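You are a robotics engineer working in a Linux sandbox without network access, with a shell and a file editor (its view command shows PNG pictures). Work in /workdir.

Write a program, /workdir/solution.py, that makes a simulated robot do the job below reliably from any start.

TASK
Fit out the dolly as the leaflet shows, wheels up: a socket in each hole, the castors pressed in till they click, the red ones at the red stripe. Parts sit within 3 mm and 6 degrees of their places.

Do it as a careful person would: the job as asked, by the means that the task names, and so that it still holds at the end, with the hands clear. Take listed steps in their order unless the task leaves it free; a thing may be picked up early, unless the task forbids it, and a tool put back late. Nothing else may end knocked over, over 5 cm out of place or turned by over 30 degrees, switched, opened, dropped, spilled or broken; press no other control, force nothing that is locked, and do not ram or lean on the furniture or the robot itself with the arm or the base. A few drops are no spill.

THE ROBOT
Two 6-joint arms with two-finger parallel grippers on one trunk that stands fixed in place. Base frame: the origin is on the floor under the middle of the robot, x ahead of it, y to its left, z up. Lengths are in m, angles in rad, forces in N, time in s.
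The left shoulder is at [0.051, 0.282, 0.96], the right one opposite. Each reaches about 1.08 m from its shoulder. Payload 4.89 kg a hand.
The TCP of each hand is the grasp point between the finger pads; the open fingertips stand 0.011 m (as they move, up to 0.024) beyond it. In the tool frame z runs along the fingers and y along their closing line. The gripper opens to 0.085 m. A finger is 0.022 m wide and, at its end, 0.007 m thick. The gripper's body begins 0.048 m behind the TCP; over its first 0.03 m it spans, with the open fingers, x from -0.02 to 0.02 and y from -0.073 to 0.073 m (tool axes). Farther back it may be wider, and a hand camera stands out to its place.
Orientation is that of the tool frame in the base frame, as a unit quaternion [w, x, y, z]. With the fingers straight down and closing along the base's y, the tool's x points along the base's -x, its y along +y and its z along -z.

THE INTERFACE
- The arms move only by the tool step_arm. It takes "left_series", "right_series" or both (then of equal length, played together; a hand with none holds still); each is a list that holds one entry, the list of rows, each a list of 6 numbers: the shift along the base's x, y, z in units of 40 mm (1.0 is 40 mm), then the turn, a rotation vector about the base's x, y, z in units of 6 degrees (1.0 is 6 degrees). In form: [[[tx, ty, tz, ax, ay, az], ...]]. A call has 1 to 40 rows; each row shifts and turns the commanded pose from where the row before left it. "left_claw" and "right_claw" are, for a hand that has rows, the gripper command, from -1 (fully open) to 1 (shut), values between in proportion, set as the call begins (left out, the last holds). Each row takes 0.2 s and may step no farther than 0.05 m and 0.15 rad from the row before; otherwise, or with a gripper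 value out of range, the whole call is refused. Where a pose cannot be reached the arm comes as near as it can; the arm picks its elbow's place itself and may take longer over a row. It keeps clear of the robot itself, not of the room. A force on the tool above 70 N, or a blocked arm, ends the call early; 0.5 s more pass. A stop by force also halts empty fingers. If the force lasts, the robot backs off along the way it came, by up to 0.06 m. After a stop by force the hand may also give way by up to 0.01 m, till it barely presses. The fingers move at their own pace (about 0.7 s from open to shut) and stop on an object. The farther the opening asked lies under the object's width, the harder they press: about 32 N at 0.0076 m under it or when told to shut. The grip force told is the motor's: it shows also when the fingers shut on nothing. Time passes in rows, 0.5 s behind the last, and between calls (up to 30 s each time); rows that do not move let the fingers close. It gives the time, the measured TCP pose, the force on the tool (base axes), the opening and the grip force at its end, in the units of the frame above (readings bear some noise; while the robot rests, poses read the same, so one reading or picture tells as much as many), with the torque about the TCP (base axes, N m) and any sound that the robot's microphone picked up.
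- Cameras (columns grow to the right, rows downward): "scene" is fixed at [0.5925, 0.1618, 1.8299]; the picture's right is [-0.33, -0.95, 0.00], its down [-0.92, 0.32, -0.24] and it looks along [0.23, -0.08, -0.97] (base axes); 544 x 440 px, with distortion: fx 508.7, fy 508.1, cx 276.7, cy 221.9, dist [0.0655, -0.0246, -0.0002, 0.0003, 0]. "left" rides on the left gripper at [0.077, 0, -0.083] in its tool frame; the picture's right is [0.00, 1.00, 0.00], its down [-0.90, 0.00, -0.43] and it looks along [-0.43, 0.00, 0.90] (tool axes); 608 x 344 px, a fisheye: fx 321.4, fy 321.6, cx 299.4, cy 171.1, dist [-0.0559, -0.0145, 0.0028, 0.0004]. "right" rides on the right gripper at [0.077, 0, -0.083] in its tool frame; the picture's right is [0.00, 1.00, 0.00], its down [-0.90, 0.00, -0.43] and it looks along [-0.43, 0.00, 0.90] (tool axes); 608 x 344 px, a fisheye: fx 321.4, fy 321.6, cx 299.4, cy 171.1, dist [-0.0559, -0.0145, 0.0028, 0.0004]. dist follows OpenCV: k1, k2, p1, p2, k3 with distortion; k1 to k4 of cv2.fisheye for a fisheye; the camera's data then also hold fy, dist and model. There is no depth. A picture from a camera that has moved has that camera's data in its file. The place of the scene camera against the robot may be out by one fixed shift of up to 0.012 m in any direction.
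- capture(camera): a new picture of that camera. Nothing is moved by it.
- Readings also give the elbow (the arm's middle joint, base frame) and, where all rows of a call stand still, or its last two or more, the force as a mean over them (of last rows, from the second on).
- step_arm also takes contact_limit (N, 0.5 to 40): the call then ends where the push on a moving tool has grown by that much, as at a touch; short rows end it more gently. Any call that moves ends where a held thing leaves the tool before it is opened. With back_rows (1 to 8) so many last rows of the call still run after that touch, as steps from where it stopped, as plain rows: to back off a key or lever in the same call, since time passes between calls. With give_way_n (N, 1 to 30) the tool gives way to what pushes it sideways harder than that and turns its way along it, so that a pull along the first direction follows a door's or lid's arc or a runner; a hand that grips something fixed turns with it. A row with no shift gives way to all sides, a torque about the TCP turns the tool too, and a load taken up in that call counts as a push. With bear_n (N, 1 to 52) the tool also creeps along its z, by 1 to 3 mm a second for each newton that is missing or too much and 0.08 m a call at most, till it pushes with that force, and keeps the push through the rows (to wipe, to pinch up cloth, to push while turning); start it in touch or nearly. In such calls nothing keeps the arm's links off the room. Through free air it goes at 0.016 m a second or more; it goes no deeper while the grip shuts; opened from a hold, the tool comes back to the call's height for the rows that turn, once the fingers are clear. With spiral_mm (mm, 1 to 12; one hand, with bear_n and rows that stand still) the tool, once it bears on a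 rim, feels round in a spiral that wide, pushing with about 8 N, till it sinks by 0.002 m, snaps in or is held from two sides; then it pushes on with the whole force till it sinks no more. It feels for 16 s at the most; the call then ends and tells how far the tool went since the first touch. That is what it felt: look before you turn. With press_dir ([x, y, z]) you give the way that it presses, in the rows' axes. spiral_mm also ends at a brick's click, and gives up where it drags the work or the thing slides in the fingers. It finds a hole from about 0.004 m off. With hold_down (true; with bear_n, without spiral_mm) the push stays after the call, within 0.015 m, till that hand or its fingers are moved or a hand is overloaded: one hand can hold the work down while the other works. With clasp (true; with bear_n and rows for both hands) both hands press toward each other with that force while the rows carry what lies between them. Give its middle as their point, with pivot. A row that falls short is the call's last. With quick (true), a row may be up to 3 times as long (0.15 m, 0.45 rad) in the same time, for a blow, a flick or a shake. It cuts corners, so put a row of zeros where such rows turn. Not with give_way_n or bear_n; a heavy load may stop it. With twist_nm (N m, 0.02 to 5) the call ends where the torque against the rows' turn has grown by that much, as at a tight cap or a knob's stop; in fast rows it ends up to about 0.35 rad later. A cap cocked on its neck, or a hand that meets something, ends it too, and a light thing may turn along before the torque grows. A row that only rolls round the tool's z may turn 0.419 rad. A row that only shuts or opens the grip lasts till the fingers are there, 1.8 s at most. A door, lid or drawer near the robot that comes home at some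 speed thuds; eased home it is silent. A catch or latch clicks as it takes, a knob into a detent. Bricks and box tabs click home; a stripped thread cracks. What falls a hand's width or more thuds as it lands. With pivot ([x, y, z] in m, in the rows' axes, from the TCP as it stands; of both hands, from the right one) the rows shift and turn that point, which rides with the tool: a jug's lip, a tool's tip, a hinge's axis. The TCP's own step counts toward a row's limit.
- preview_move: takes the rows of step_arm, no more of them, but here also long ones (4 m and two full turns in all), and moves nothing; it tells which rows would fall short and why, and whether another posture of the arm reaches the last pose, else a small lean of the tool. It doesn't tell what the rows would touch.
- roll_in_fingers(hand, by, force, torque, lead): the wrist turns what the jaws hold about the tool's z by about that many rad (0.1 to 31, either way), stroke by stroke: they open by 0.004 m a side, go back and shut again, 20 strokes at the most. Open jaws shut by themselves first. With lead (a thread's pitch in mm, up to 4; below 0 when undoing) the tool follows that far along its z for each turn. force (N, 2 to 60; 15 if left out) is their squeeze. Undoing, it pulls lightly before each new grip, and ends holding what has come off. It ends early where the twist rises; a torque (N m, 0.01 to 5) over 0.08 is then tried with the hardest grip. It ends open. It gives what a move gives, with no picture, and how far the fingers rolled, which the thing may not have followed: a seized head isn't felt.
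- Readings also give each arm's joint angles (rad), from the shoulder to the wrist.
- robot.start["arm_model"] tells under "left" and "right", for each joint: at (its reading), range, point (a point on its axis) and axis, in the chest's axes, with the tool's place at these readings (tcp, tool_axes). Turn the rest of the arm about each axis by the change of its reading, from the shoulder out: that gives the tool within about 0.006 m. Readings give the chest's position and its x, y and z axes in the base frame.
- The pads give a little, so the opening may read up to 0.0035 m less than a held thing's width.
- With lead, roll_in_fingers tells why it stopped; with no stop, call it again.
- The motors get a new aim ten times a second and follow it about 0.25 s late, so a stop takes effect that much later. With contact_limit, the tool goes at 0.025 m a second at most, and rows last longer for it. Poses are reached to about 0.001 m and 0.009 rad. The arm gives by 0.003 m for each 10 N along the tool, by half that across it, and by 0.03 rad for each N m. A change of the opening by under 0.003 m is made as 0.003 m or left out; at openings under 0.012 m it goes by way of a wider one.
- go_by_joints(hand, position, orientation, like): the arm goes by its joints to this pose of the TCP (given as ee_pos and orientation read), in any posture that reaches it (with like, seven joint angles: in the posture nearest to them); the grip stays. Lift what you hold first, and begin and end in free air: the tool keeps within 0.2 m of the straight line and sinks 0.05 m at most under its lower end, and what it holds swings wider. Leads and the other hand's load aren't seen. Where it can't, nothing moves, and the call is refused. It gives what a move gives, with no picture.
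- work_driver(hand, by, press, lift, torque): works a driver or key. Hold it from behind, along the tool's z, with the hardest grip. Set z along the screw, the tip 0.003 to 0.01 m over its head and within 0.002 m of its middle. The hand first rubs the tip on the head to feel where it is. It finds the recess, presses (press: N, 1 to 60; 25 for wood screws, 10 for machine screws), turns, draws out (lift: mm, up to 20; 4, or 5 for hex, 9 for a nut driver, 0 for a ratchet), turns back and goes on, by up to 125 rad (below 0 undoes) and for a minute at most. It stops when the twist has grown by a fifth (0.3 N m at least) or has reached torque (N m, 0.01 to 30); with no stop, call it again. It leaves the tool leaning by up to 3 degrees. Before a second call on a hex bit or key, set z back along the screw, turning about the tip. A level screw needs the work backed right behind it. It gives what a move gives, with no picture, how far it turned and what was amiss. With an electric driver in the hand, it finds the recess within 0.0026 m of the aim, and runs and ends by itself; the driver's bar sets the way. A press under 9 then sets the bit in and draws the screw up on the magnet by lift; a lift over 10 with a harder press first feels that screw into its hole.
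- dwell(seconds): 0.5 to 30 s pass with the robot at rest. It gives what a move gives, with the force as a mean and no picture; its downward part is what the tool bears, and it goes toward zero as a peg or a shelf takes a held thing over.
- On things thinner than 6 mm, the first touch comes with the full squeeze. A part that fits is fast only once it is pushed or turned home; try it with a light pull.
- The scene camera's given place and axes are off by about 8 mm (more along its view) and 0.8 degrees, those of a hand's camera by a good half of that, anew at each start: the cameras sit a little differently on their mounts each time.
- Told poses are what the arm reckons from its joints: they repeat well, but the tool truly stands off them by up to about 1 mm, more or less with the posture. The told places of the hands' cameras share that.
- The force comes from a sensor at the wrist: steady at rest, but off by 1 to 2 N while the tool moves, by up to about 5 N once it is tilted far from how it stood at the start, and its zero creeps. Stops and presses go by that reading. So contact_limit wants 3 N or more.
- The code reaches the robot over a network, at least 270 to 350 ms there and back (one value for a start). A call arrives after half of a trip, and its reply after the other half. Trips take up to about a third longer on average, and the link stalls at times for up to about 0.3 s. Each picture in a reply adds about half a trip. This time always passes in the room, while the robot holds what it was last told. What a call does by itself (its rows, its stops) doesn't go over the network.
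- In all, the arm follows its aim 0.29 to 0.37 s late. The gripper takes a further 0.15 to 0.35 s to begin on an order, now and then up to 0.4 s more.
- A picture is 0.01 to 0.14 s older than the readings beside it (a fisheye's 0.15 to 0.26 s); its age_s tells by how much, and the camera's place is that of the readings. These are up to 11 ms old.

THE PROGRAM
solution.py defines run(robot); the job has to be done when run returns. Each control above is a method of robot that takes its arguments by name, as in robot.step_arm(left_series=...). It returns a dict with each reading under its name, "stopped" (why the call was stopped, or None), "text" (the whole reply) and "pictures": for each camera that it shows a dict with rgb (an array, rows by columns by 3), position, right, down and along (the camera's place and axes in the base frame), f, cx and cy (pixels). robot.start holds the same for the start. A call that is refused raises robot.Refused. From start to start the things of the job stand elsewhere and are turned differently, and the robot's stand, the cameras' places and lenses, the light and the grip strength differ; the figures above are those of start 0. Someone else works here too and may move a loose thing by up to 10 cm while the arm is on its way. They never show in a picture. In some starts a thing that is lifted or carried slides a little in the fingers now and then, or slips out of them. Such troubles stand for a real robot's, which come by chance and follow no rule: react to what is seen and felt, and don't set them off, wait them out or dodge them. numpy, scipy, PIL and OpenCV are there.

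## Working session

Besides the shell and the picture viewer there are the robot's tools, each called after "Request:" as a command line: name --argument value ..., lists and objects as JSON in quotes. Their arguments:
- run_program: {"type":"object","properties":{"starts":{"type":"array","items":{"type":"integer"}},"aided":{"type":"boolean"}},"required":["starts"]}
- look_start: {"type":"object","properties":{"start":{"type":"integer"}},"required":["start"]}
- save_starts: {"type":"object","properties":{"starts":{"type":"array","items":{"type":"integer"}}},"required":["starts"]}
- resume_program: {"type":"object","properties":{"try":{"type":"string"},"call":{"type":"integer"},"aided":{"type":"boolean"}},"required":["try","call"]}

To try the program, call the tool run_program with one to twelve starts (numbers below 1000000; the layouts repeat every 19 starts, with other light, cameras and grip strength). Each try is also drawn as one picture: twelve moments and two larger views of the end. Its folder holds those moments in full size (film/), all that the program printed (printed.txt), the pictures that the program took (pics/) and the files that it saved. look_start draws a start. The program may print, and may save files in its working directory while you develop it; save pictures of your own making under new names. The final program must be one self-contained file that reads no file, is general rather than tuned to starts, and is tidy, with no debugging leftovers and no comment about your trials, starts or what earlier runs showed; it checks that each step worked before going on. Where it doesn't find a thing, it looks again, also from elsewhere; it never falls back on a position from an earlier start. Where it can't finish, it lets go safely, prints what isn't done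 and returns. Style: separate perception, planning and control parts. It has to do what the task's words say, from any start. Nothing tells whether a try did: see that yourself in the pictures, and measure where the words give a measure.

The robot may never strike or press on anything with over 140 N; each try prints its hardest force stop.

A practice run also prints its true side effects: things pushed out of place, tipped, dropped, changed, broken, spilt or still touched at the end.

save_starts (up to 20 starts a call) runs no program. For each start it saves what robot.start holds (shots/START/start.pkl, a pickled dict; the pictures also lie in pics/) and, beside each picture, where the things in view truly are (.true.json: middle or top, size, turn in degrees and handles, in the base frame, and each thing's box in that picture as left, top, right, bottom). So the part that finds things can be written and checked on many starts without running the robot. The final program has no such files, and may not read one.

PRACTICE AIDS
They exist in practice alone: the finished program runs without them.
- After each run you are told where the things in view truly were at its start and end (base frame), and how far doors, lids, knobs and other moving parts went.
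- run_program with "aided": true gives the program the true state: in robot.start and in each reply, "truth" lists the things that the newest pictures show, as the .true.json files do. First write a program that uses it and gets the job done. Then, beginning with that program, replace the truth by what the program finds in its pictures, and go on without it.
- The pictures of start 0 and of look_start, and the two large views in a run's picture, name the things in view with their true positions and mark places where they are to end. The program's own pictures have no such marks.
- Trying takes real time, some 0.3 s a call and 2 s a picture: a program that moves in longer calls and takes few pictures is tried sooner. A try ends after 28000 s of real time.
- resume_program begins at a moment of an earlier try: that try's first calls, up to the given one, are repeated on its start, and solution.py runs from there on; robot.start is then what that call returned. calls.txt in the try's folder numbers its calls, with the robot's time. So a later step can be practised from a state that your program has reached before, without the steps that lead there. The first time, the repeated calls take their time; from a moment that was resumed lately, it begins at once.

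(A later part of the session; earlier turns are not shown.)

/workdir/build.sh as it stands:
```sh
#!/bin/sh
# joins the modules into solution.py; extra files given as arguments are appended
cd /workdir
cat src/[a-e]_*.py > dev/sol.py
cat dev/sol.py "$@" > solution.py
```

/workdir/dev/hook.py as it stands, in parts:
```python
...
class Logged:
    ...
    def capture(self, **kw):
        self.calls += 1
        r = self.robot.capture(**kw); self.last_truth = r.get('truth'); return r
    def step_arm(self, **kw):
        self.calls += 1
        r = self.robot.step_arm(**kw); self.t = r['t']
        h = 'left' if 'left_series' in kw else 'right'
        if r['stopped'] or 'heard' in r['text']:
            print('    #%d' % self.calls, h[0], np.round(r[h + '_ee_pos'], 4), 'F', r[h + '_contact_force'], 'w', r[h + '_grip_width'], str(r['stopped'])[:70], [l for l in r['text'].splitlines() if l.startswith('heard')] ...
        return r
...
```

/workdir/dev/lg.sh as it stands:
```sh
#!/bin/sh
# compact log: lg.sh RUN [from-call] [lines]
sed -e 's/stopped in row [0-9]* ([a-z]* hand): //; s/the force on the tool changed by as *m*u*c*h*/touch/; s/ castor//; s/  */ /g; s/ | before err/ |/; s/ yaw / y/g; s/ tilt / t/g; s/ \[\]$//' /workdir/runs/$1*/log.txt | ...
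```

```bash
cd /workdir; dev/lg.sh 014_start39 255 | grep -v "^ held" | head -48;  echo; dev/lg.sh 014_start53 | grep -v "still\|^ held\|^ err\|^ slid" | sed -n '9,200p' | cut -c1-100
```

```text
#261 t747 take red [379. -90. 16.] right cost 3.5 w50 lean 30
 still red 1.7 0.7
 err [-0.2 -0.9 0.5] y0 t91/91 reg [-0.2 -0.1 0.3]
 err [-0.4 -0.7 0.7] y1 t91/91 | [-0.3 -1. 0.8] y0 t91/91
 err [ 0.1 -0.6 -0.6] y1 t1/1 | [ 0. -0.7 -0.7] y1 t0/1
 #274 r [ 0.9507 -0.1634 0.8388] F [1.2, 1.5, 2.4] w 0.0497 touch
 lowered True calls 1 left 1.9 [-0.1 0.2]
 leave hole [108. 66. 37.] lean 62 F [1.2 1.5 2.4]
 still red 1.3 0.58
 err [ 0.1 1.1 -1.4] y-0 t3/0 reg [-0.2 -0.5 -0.9]
#277 t788 take red [100. 56. 78.] right cost 1.8 w32 lean 44
 still red 1.1 0.38
 err [ 0.1 1.1 -1.4] y-0 t3/0 reg [-0.5 0.3 -0.5]
Looking again: the red is not where it was.
 still grey 2.4 0.49
 still socket 0.5 0.27
 still socket 2.2 0.65
 red [0.1 0.056 0.088] [0.55 0.36]
#286 t816 take red [101. 55. 78.] right cost 1.7 w32 lean 30
 still red 2.3 0.46
 err [-0.2 0.5 -1.9] y0 t0/0 reg [-0.5 0.3 -0.2]
 slid 19.3 [0.53 0.59 0.54 0.61 0.62 0.63]
 err [-5.8 2.4 3.4] y1 t16/0 | [-0.4 -0.5 -1.7] y0 t0/0
 err [-2.5 -6.3 1.5] y1 t1/16 | [-2.4 -6.2 1.6] y1 t0/16
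 #300 r [ 0.9632 -0.1702 0.8417] F [1.8, 2.3, 1.9] w 0.03 touch
 #303 r [ 0.9633 -0.1701 0.8418] F [1.5, 2.0, 2.9] w 0.03 touch
 lowered True calls 7 left 13.5 [0.3 1.3]
 leave hole [108. 66. 37.] lean 46 F [1. 1.3 2.2]
 still red 1.1 0.35
 err [-3.4 -7.2 1.5] y-0 t0/41 reg [ 0.1 -0.4 -0.2]
Looking again: the red does not show where it was left.
 still red 1.7 0.64
 still socket 2.6 0.7
 still socket 2.0 0.26
 red [0.124 0.056 0.088] [0.45 0.14]
 red [0.108 0.072 0.064] [0.43 0.14]
 red [0.14 0.072 0.064] [0.5 0.13]
 red [0.132 0.096 0.04 ] [0.21 0. ]
 red [0.148 0.048 0.072] [0.5 0.13]
 red [0.156 0.088 0.032] [ 0.34 -0.41]
 socket [0.092 0.088 0.04 ] [0.24 0.13]
 socket [0.02 0.192 0.064] [0.19 0.27]
 socket [0.084 0.064 0.072] [0.25 0.14]
 socket [-0.02 0.224 0.024] [0.16 0.36]
 socket [-0.132 0.168 0.072] [0.24 0.24]
 socket [0.308 0.152 0.056] [0.11 0.16]
 still red 1.9 0.62
 still grey 2.1 0.54

#24 t83 take socket [-179. 10. 26.] left cost 1.1 w28 lean 10
 lowered True calls 1 left -1.1 [0. 0.]
 leave hole [-108. 66. 28.] lean 10 F [-0.3 0.3 1. ]
#41 t128 take socket [173. 95. 26.] right cost 1.3 w28 lean 20
Looking again: the fingers did not shut on the socket as they should.
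 socket [0.22 0.128 0.016] [0.68 0.83]
#55 t166 take socket [175. -93. 14.] right cost 2.0 w28 lean 33
 #68 r [ 0.9089 -0.1022 0.8126] F [0.5, 0.2, 0.5] w 0.0272 touch
 lowered True calls 4 left -1.7 [-0.2 0.7]
 leave hole [108. 66. 28.] lean 39 F [0.8 0. 0.5]
#75 t223 take socket [-205. -138. 26.] left cost 0.8 w28 lean 0
 #88 l [0.7895 0.1072 0.8061] F [-0.2, -0.2, 0.6] w 0.0272 touch
 lowered True calls 1 left -0.2 [ 0.4 -0.1]
 leave hole [-108. -66. 28.] lean 0 F [-0.2 -0.2 0.6]
#92 t271 take socket [221. 133. 5.] right cost 7.6 w15 lean 46
 leave lying [380. -65. 13.] lean 60 F [1.5 0.4 2.2]
#114 t332 take socket [376. -64. 15.] right cost 1.8 w28 lean 42
 lowered True calls 3 left -1.2 [-0.9 0.5]
 leave hole [108. -66. 28.] lean 26 F [ 0.4 -0.4 0. ]
#133 t386 take grey [-297. 40. 70.] left cost 0.1 w50 lean 21
 #146 l [0.9198 0.0961 0.8362] F [0.4, -0.2, 1.9] w 0.0496 touch
 lowered True calls 1 left 1.7 [ 0.1 -0.2]
 #151 l [0.9203 0.0953 0.8341] F [-2.4, -0.9, 20.6] w 0.0496 None ['heard: snap']
 leave pressed [-108. 66. 37.] lean 21 F [ 1. -0.4 3.7]
#158 t440 take grey [-384. -21. 16.] left cost 2.0 w50 lean 16
 #171 l [0.7814 0.1272 0.8353] F [2.2, -1.4, 1.5] w 0.0496 touch
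 lowered True calls 1 left 1.9 [ 0.8 -0.1]
 leave hole [-108. -66. 37.] lean 75 F [ 2.2 -1.4 1.5]
#174 t481 take grey [-120. -61. 78.] left cost 0.0 w50 lean 5
 #186 l [0.7913 0.0943 0.8351] F [-4.4, -1.6, 19.9] w 0.0496 None ['heard: snap']
 leave pressed [-108. -66. 37.] lean 1 F [-2.7 -0.1 4.5]
#194 t538 take red [226. -94. 20.] right cost 5.5 w72 lean 15
 #203 r [ 0.7934 -0.1332 0.8499] F [0.0, -0.4, -0.1] w 0.0 the held thing left the tool; the comm
Looking again: the red has left the fingers.
 red [ 0.252 -0.056 0.024] [0.74 0.55]
#212 t585 take red [294. 111. 15.] right cost 5.8 w72 lean 14
 leave lying [-19. -37. 44.] lean 15 F [0.5 0. 2.3]
#233 t646 take red [ 20. -23. 43.] right cost 2.7 w50 lean 32
 #246 r [ 0.9008 -0.113 0.8393] F [1.7, -0.2, -1.3] w 0.0496 touch
 lowered True calls 1 left 2.0 [-0.1 0. ]
 leave hole [108. 66. 37.] lean 62 F [ 1.7 -0.2 -1.3]
#249 t688 take red [100. 57. 78.] right cost 0.7 w32 lean 30
Looking again: the red is not where it was.
 red [0.1 0.056 0.088] [0.64 0.3 ]
#258 t715 take red [102. 55. 78.] right cost 0.7 w32 lean 30
 #272 r [ 0.9207 -0.1249 0.8546] F [0.8, 0.0, -1.0] w 0.03 touch
 #275 r [ 0.9223 -0.1251 0.8548] F [0.8, -0.4, -0.6] w 0.03 touch
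 #278 r [ 0.9192 -0.1243 0.8549] F [0.9, -0.5, -0.2] w 0.03 touch
 #281 r [ 0.9218 -0.1263 0.8546] F [0.5, 0.0, -0.3] w 0.03 touch
 #284 r [ 0.9205 -0.1236 0.8547] F [0.7, -0.4, -0.8] w 0.03 touch
 #287 r [ 0.92 -0.1254 0.8546] F [1.0, 0.0, -0.3] w 0.03 touch
 #290 r [ 0.923 -0.1254 0.8547] F [0.6, -0.4, -1.1] w 0.03 touch
 #293 r [ 0.918 -0.1236 0.8549] F [1.2, -0.2, -1.0] w 0.03 touch
 #296 r [ 0.9225 -0.1269 0.8547] F [1.0, -0.3, -0.4] w 0.03 touch
 #299 r [ 0.9198 -0.1218 0.8547] F [1.4, 0.6, -1.0] w 0.03 touch
 #302 r [ 0.9203 -0.1282 0.8546] F [0.6, -0.2, -0.8] w 0.03 touch
 #305 r [ 0.9219 -0.1222 0.8544] F [0.3, 0.0, -0.8] w 0.03 touch
 #308 r [ 0.9186 -0.1266 0.8547] F [1.0, -0.5, -0.9] w 0.03 touch
 lowered False calls 40 left 25.3 [-1.9 -1.6]
 #318 r [ 0.9209 -0.1255 0.8547] F [1.1, -0.2, -0.6] w 0.03 touch
 #321 r [ 0.9225 -0.1245 0.8552] F [1.0, -0.2, -0.7] w 0.03 touch
 #324 r [ 0.9193 -0.1234 0.8549] F [0.7, 0.1, -0.7] w 0.03 touch
 #327 r [ 0.9219 -0.1263 0.8549] F [0.8, 0.1, -0.5] w 0.03 touch
 #330 r [ 0.9214 -0.1236 0.8551] F [0.7, -0.3, -0.4] w 0.03 touch
 #333 r [ 0.9192 -0.1246 0.8549] F [1.0, -0.4, -1.0] w 0.03 touch
 #336 r [ 0.9237 -0.1251 0.8549] F [0.7, -0.1, -0.5] w 0.03 touch
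 #339 r [ 0.9186 -0.1232 0.8549] F [1.0, -0.2, 0.1] w 0.03 touch
 #342 r [ 0.9232 -0.1267 0.8549] F [1.1, -0.1, -0.9] w 0.03 touch
 #345 r [ 0.9197 -0.1222 0.8548] F [0.8, -0.2, -0.8] w 0.03 touch
 #348 r [ 0.9201 -0.1276 0.8549] F [0.7, 0.0, -0.1] w 0.03 touch
 #351 r [ 0.9229 -0.1219 0.855 ] F [0.9, -0.3, -0.4] w 0.03 touch
 #354 r [ 0.9184 -0.126 0.8548] F [0.8, 0.1, -0.4] w 0.03 touch
 lowered False calls 40 left 25.3 [-2.4 -1.3]
 #364 r [ 0.9209 -0.1252 0.8549] F [0.9, 0.4, 0.2] w 0.03 touch
 #367 r [ 0.9219 -0.1251 0.8548] F [0.8, -0.1, -0.6] w 0.03 touch
 #370 r [ 0.9195 -0.1243 0.8548] F [0.6, 0.0, -0.8] w 0.03 touch
 #373 r [ 0.9197 -0.1247 0.8543] F [1.3, 0.0, 0.1] w 0.03 touch
 #376 r [ 0.9205 -0.1269 0.8549] F [0.7, -0.5, 0.0] w 0.03 touch
 #379 r [ 0.92 -0.1271 0.8547] F [1.2, -0.1, -0.4] w 0.03 touch
 #382 r [ 0.9211 -0.1236 0.8547] F [1.3, -0.4, 0.0] w 0.03 touch
 #385 r [ 0.9193 -0.126 0.8546] F [1.3, -0.3, -0.1] w 0.03 touch
 #388 r [ 0.9228 -0.1257 0.8547] F [1.4, -0.4, -0.7] w 0.03 touch
 #391 r [ 0.9183 -0.1234 0.8548] F [1.1, 0.2, -0.3] w 0.03 touch
 #394 r [ 0.9223 -0.1278 0.8549] F [0.8, 0.3, -0.3] w 0.03 touch
 #397 r [ 0.9197 -0.1224 0.8546] F [1.0, -0.3, -0.2] w 0.03 touch
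 #400 r [ 0.9202 -0.1277 0.8548] F [1.1, -0.3, -0.3] w 0.03 touch
 #403 r [ 0.9222 -0.1229 0.8547] F [1.3, -0.1, 0.1] w 0.03 touch
 #406 r [ 0.9177 -0.1269 0.8547] F [0.8, -0.1, -0.3] w 0.03 touch
 lowered False calls 46 left 25.5 [-2.8 -1.6]
 #417 r [ 0.921 -0.1249 0.8547] F [0.7, 0.1, 0.5] w 0.03 touch
 #420 r [ 0.9221 -0.1254 0.8548] F [1.0, -0.2, 0.0] w 0.03 touch
 #423 r [ 0.9198 -0.1247 0.855 ] F [1.0, -0.3, -0.9] w 0.03 touch
 #426 r [ 0.9215 -0.1259 0.855 ] F [0.9, 0.1, -0.2] w 0.03 touch
 #429 r [ 0.9208 -0.1249 0.8549] F [1.1, -0.1, -0.6] w 0.03 touch
 #432 r [ 0.9197 -0.1252 0.8549] F [1.0, 0.0, -0.6] w 0.03 touch
 #435 r [ 0.9239 -0.1255 0.8549] F [1.1, 0.1, 0.1] w 0.03 touch
 #438 r [ 0.9181 -0.1236 0.8547] F [1.1, -0.1, 0.0] w 0.03 touch
 #441 r [ 0.9221 -0.1278 0.8546] F [1.0, -0.2, -0.4] w 0.03 touch
 #444 r [ 0.9207 -0.122 0.8547] F [0.8, 0.2, 0.6] w 0.03 touch
 #447 r [ 0.9197 -0.128 0.8549] F [1.1, 0.2, -0.7] w 0.03 touch
 #450 r [ 0.9229 -0.1232 0.8548] F [1.1, -0.1, -0.5] w 0.03 touch
 #453 r [ 0.9187 -0.1262 0.8549] F [0.9, 0.1, -0.4] w 0.03 touch
 lowered False calls 40 left 25.3 [-2.6 -0.8]
 #463 r [ 0.9214 -0.1254 0.8548] F [0.9, 0.0, 0.2] w 0.03 touch
 #466 r [ 0.9223 -0.1257 0.8549] F [1.2, -0.6, 0.0] w 0.03 touch
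 #469 r [ 0.92 -0.1252 0.8547] F [1.0, 0.1, 0.0] w 0.03 touch
 #472 r [ 0.9212 -0.1262 0.8546] F [0.6, -0.3, -0.3] w 0.03 touch
 #475 r [ 0.9219 -0.124 0.8549] F [1.1, 0.3, 0.1] w 0.03 touch
 #478 r [ 0.9199 -0.1263 0.8547] F [1.0, 0.2, -0.3] w 0.03 touch
 #481 r [ 0.9237 -0.1256 0.8549] F [1.1, 0.0, 0.0] w 0.03 touch
 #484 r [ 0.9184 -0.124 0.8549] F [1.1, -0.4, 0.1] w 0.03 touch
 #487 r [ 0.923 -0.1282 0.8548] F [0.6, 0.4, 0.3] w 0.03 touch
 #490 r [ 0.9205 -0.1223 0.8549] F [1.0, -0.4, 0.1] w 0.03 touch
 #493 r [ 0.9209 -0.128 0.8549] F [1.0, 0.2, 0.1] w 0.03 touch
 #496 r [ 0.9224 -0.1232 0.8548] F [1.2, -0.1, -0.6] w 0.03 touch
 #499 r [ 0.9192 -0.1266 0.8547] F [1.0, -0.5, -0.2] w 0.03 touch
 lowered False calls 40 left 25.6 [-1.9 -1. ]
Looking again: the red does not go into its hole.
 #507 r [ 0.8352 -0.0077 0.8459] F [1.1, -0.5, -0.7] w 0.03 touch
 red [ 0.02 -0.016 0.08 ] [0.43 0.28]
 red [ 0.044 -0.016 0.064] [0.53 0.28]
#516 t1228 take red [ 23. -20. 71.] right cost 0.2 w50 lean 43
 #529 r [ 0.9211 -0.1214 0.8362] F [0.6, -0.7, 1.0] w 0.0496 touch
 lowered True calls 1 left 1.6 [0.3 0. ]
 #534 r [ 0.9216 -0.1212 0.8345] F [-3.2, -2.7, 20.7] w 0.0496 None ['heard: snap']
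 leave pressed [108. 66. 37.] lean 15 F [ 2.2 -1. 3.1]
#542 t1289 take red [260. -40. 22.] right cost 6.3 w72 lean 13
 #555 r [0.8341 0.0137 0.8068] F [0.4, -0.6, -0.4] w 0.0716 touch
 leave lying [ 2. 6. 44.] lean 28 F [ 0.4 -0.6 -0.4]
#564 t1352 take red [-18. -30. 43.] left cost 1.9 w50 lean 30
 #580 l [ 0.7837 -0.0899 0.8586] F [0.6, -1.4, -0.5] w 0.0496 touch
 #582 l [ 0.7844 -0.0897 0.8408] F [0.3, -1.4, -0.1] w 0.0496 touch
 lowered True calls 3 left 2.3 [0.8 0.9]
 leave hole [108. -66. 37.] lean 61 F [ 0.3 -1.4 -0.1]
#586 t1410 take red [ 97. -58. 78.] right cost 0.0 w50 lean 3
Looking again: the red is not where it was.
 red [ 0.092 -0.056 0.088] [0.59 0.23]
#595 t1437 take red [ 97. -59. 78.] right cost 0.0 w50 lean 0
 #607 r [ 0.79 -0.1212 0.8346] F [-1.7, -1.1, 18.5] w 0.0496 None ['heard: snap']
 leave pressed [108. -66. 37.] lean 0 F [ 0.3 -1.2 2.3]
```

```bash
cd /workdir; sed -n 41,49p runs/014_start39/calls.txt | tr '\n' ';'; cat > dev/exp14.py <<'EOF'

def run(robot):
    def show(tag):
        r = robot.capture(camera='right'); print(tag, [(t['centre'], t['tilt']) for t in r['truth'] if 'socket' in t['name'] and t['centre'][1] < -0.25])
    print(robot.start['right_ee_pos'], robot.start['right_grip_width']); show('before')
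    r = robot.step_arm(right_series=[[[0]*6]*4], right_claw=1.0); print(r['right_grip_width']); show('after')
EOF
./build.sh dev/exp14.py; cd dev; python t_shots.py 014_start39 279 288 293 297; cp ../v/a.png ../v/b.png;  python t_shots.py 014_start53 251 260 266 270; python -c "
import cv2,numpy as np; cv2.imwrite('/workdir/v/a.png',np.vstack([cv2.imread('/workdir/v/b.png'),cv2.imread('/workdir/v/a.png')]))"
```

```text
41 129.4 s step_arm;42 133.8 s step_arm;43 134.1 s capture;44 137.3 s step_arm;45 141.1 s step_arm;46 143.5 s step_arm;47 146.1 s step_arm;48 149.9 s step_arm;49 153.7 s step_arm;
```

Request:
resume_program --try "runs/014_start39" --call 46 --aided true

```text
start 39: the program ran to its end; ended at 146 s after 3 calls; force stops 0; side effects: none; picture: runs/015_start39/film.png
truly, at the start (base frame, m): castor socket middle [0.945, 0.165, 0.767], turned -90.0 degrees; castor socket middle [0.765, 0.133, 0.767], turned -10.0 degrees; castor socket middle [0.87, -0.31, 0.767], turned -26.0 degrees; castor socket middle [0.806, -0.264, 0.767], turned 113.0 degrees; grey castor middle [0.873, 0.321, 0.768], turned 84.0 degrees; grey castor middle [0.783, 0.262, 0.768], turned 131.0 degrees; red braked castor middle [0.937, -0.41, 0.767], turned 45.0 degrees; red braked castor middle [0.812, -0.45, 0.767], turned -178.0 degrees
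truly, at the end (base frame, m): castor socket middle [0.971, 0.057, 0.774], turned -93.0 degrees; castor socket middle [0.765, 0.133, 0.767], turned -10.0 degrees; castor socket middle [0.795, -0.315, 0.767], turned -147.0 degrees; castor socket middle [0.806, -0.264, 0.767], turned 113.0 degrees; grey castor middle [0.873, 0.321, 0.768], turned 84.0 degrees; grey castor middle [0.783, 0.262, 0.768], turned 131.0 degrees; red braked castor middle [0.937, -0.41, 0.767], turned 45.0 degrees; red braked castor middle [0.812, -0.45, 0.767], turned -178.0 degrees; dolly deck middle [0.905, -0.05, 0.766], turned -90.0 degrees; green work board middle [0.905, -0.05, 0.761], turned -90.0 degrees
[0.8669, -0.3024, 0.7978] 0.0
before [([0.795, -0.315, 0.767], 180), ([0.806, -0.264, 0.767], 0)]
0.0
after [([0.795, -0.315, 0.767], 180), ([0.806, -0.264, 0.767], 0)]
```

View /workdir/v/a.png

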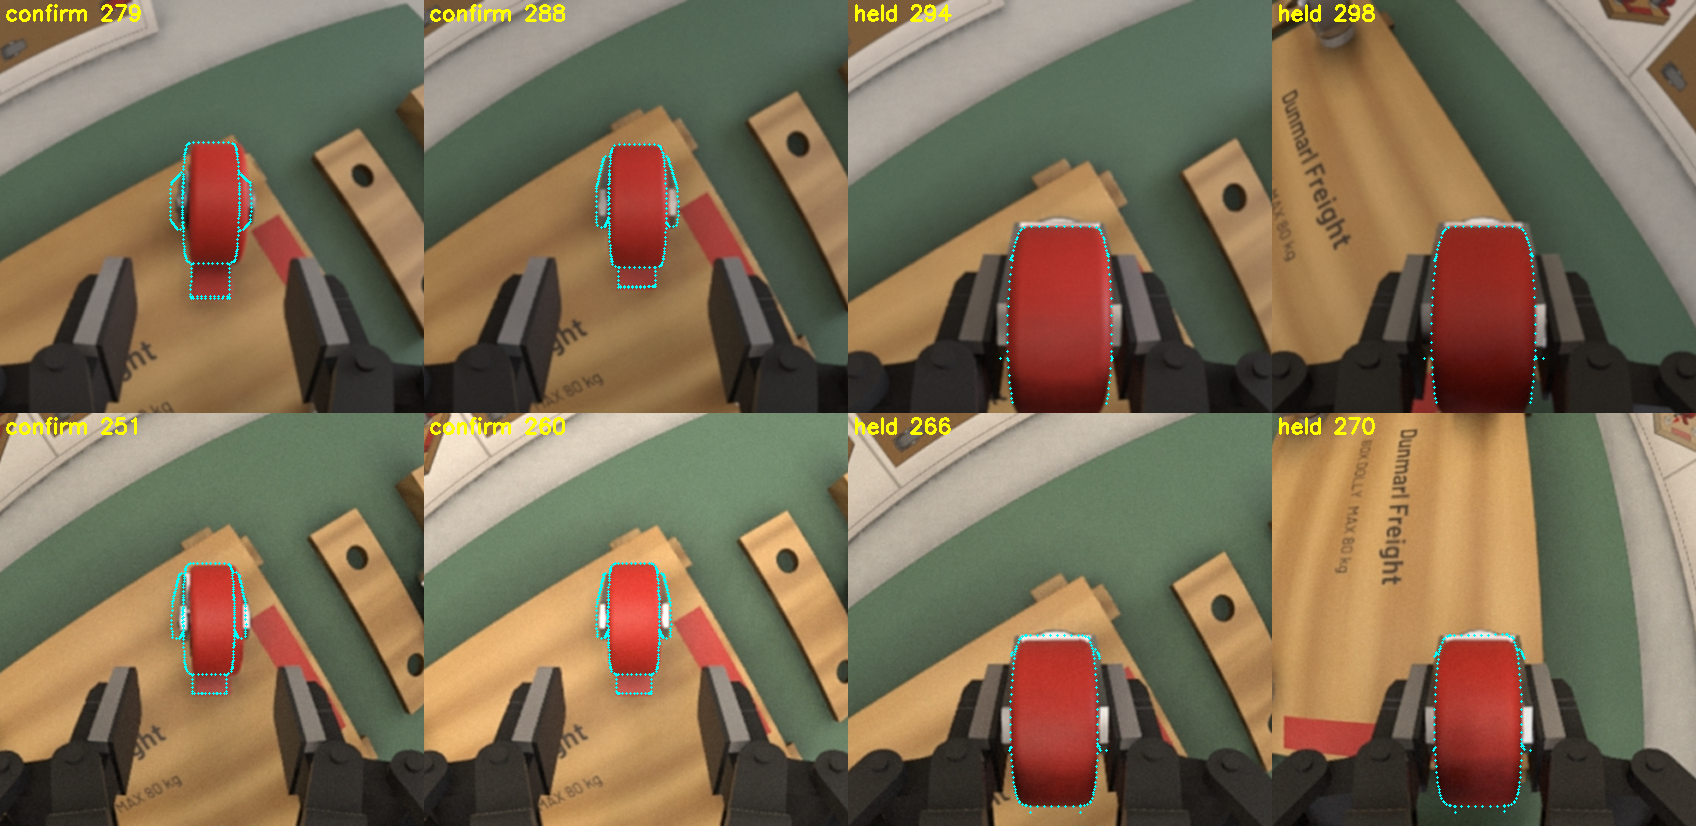

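Request:
resume_program --try "runs/014_start39" --call 45 --aided true

```text
start 39: the program ran to its end; ended at 145 s after 3 calls; force stops 0; side effects: none; picture: runs/016_start39/film.png
truly, at the start (base frame, m): castor socket middle [0.945, 0.165, 0.767], turned -90.0 degrees; castor socket middle [0.765, 0.133, 0.767], turned -10.0 degrees; castor socket middle [0.87, -0.31, 0.767], turned -26.0 degrees; castor socket middle [0.806, -0.264, 0.767], turned 113.0 degrees; grey castor middle [0.873, 0.321, 0.768], turned 84.0 degrees; grey castor middle [0.783, 0.262, 0.768], turned 131.0 degrees; red braked castor middle [0.937, -0.41, 0.767], turned 45.0 degrees; red braked castor middle [0.812, -0.45, 0.767], turned -178.0 degrees
truly, at the end (base frame, m): castor socket middle [0.971, 0.057, 0.774], turned -93.0 degrees; castor socket middle [0.765, 0.133, 0.767], turned -10.0 degrees; castor socket middle [0.795, -0.315, 0.767], turned -147.0 degrees; castor socket middle [0.806, -0.264, 0.767], turned 113.0 degrees; grey castor middle [0.873, 0.321, 0.768], turned 84.0 degrees; grey castor middle [0.783, 0.262, 0.768], turned 131.0 degrees; red braked castor middle [0.937, -0.41, 0.767], turned 45.0 degrees; red braked castor middle [0.812, -0.45, 0.767], turned -178.0 degrees; dolly deck middle [0.905, -0.05, 0.766], turned -90.0 degrees; green work board middle [0.905, -0.05, 0.761], turned -90.0 degrees
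[0.8669, -0.3023, 0.7977] 0.0413
before [([0.795, -0.315, 0.767], 180), ([0.806, -0.264, 0.767], 0)]
0.0
after [([0.795, -0.315, 0.767], 180), ([0.806, -0.264, 0.767], 0)]
```

```bash
cd /workdir/dev; python t_shots.py 014_start39 91 101 107 127 130
```

```text
(no output)
```

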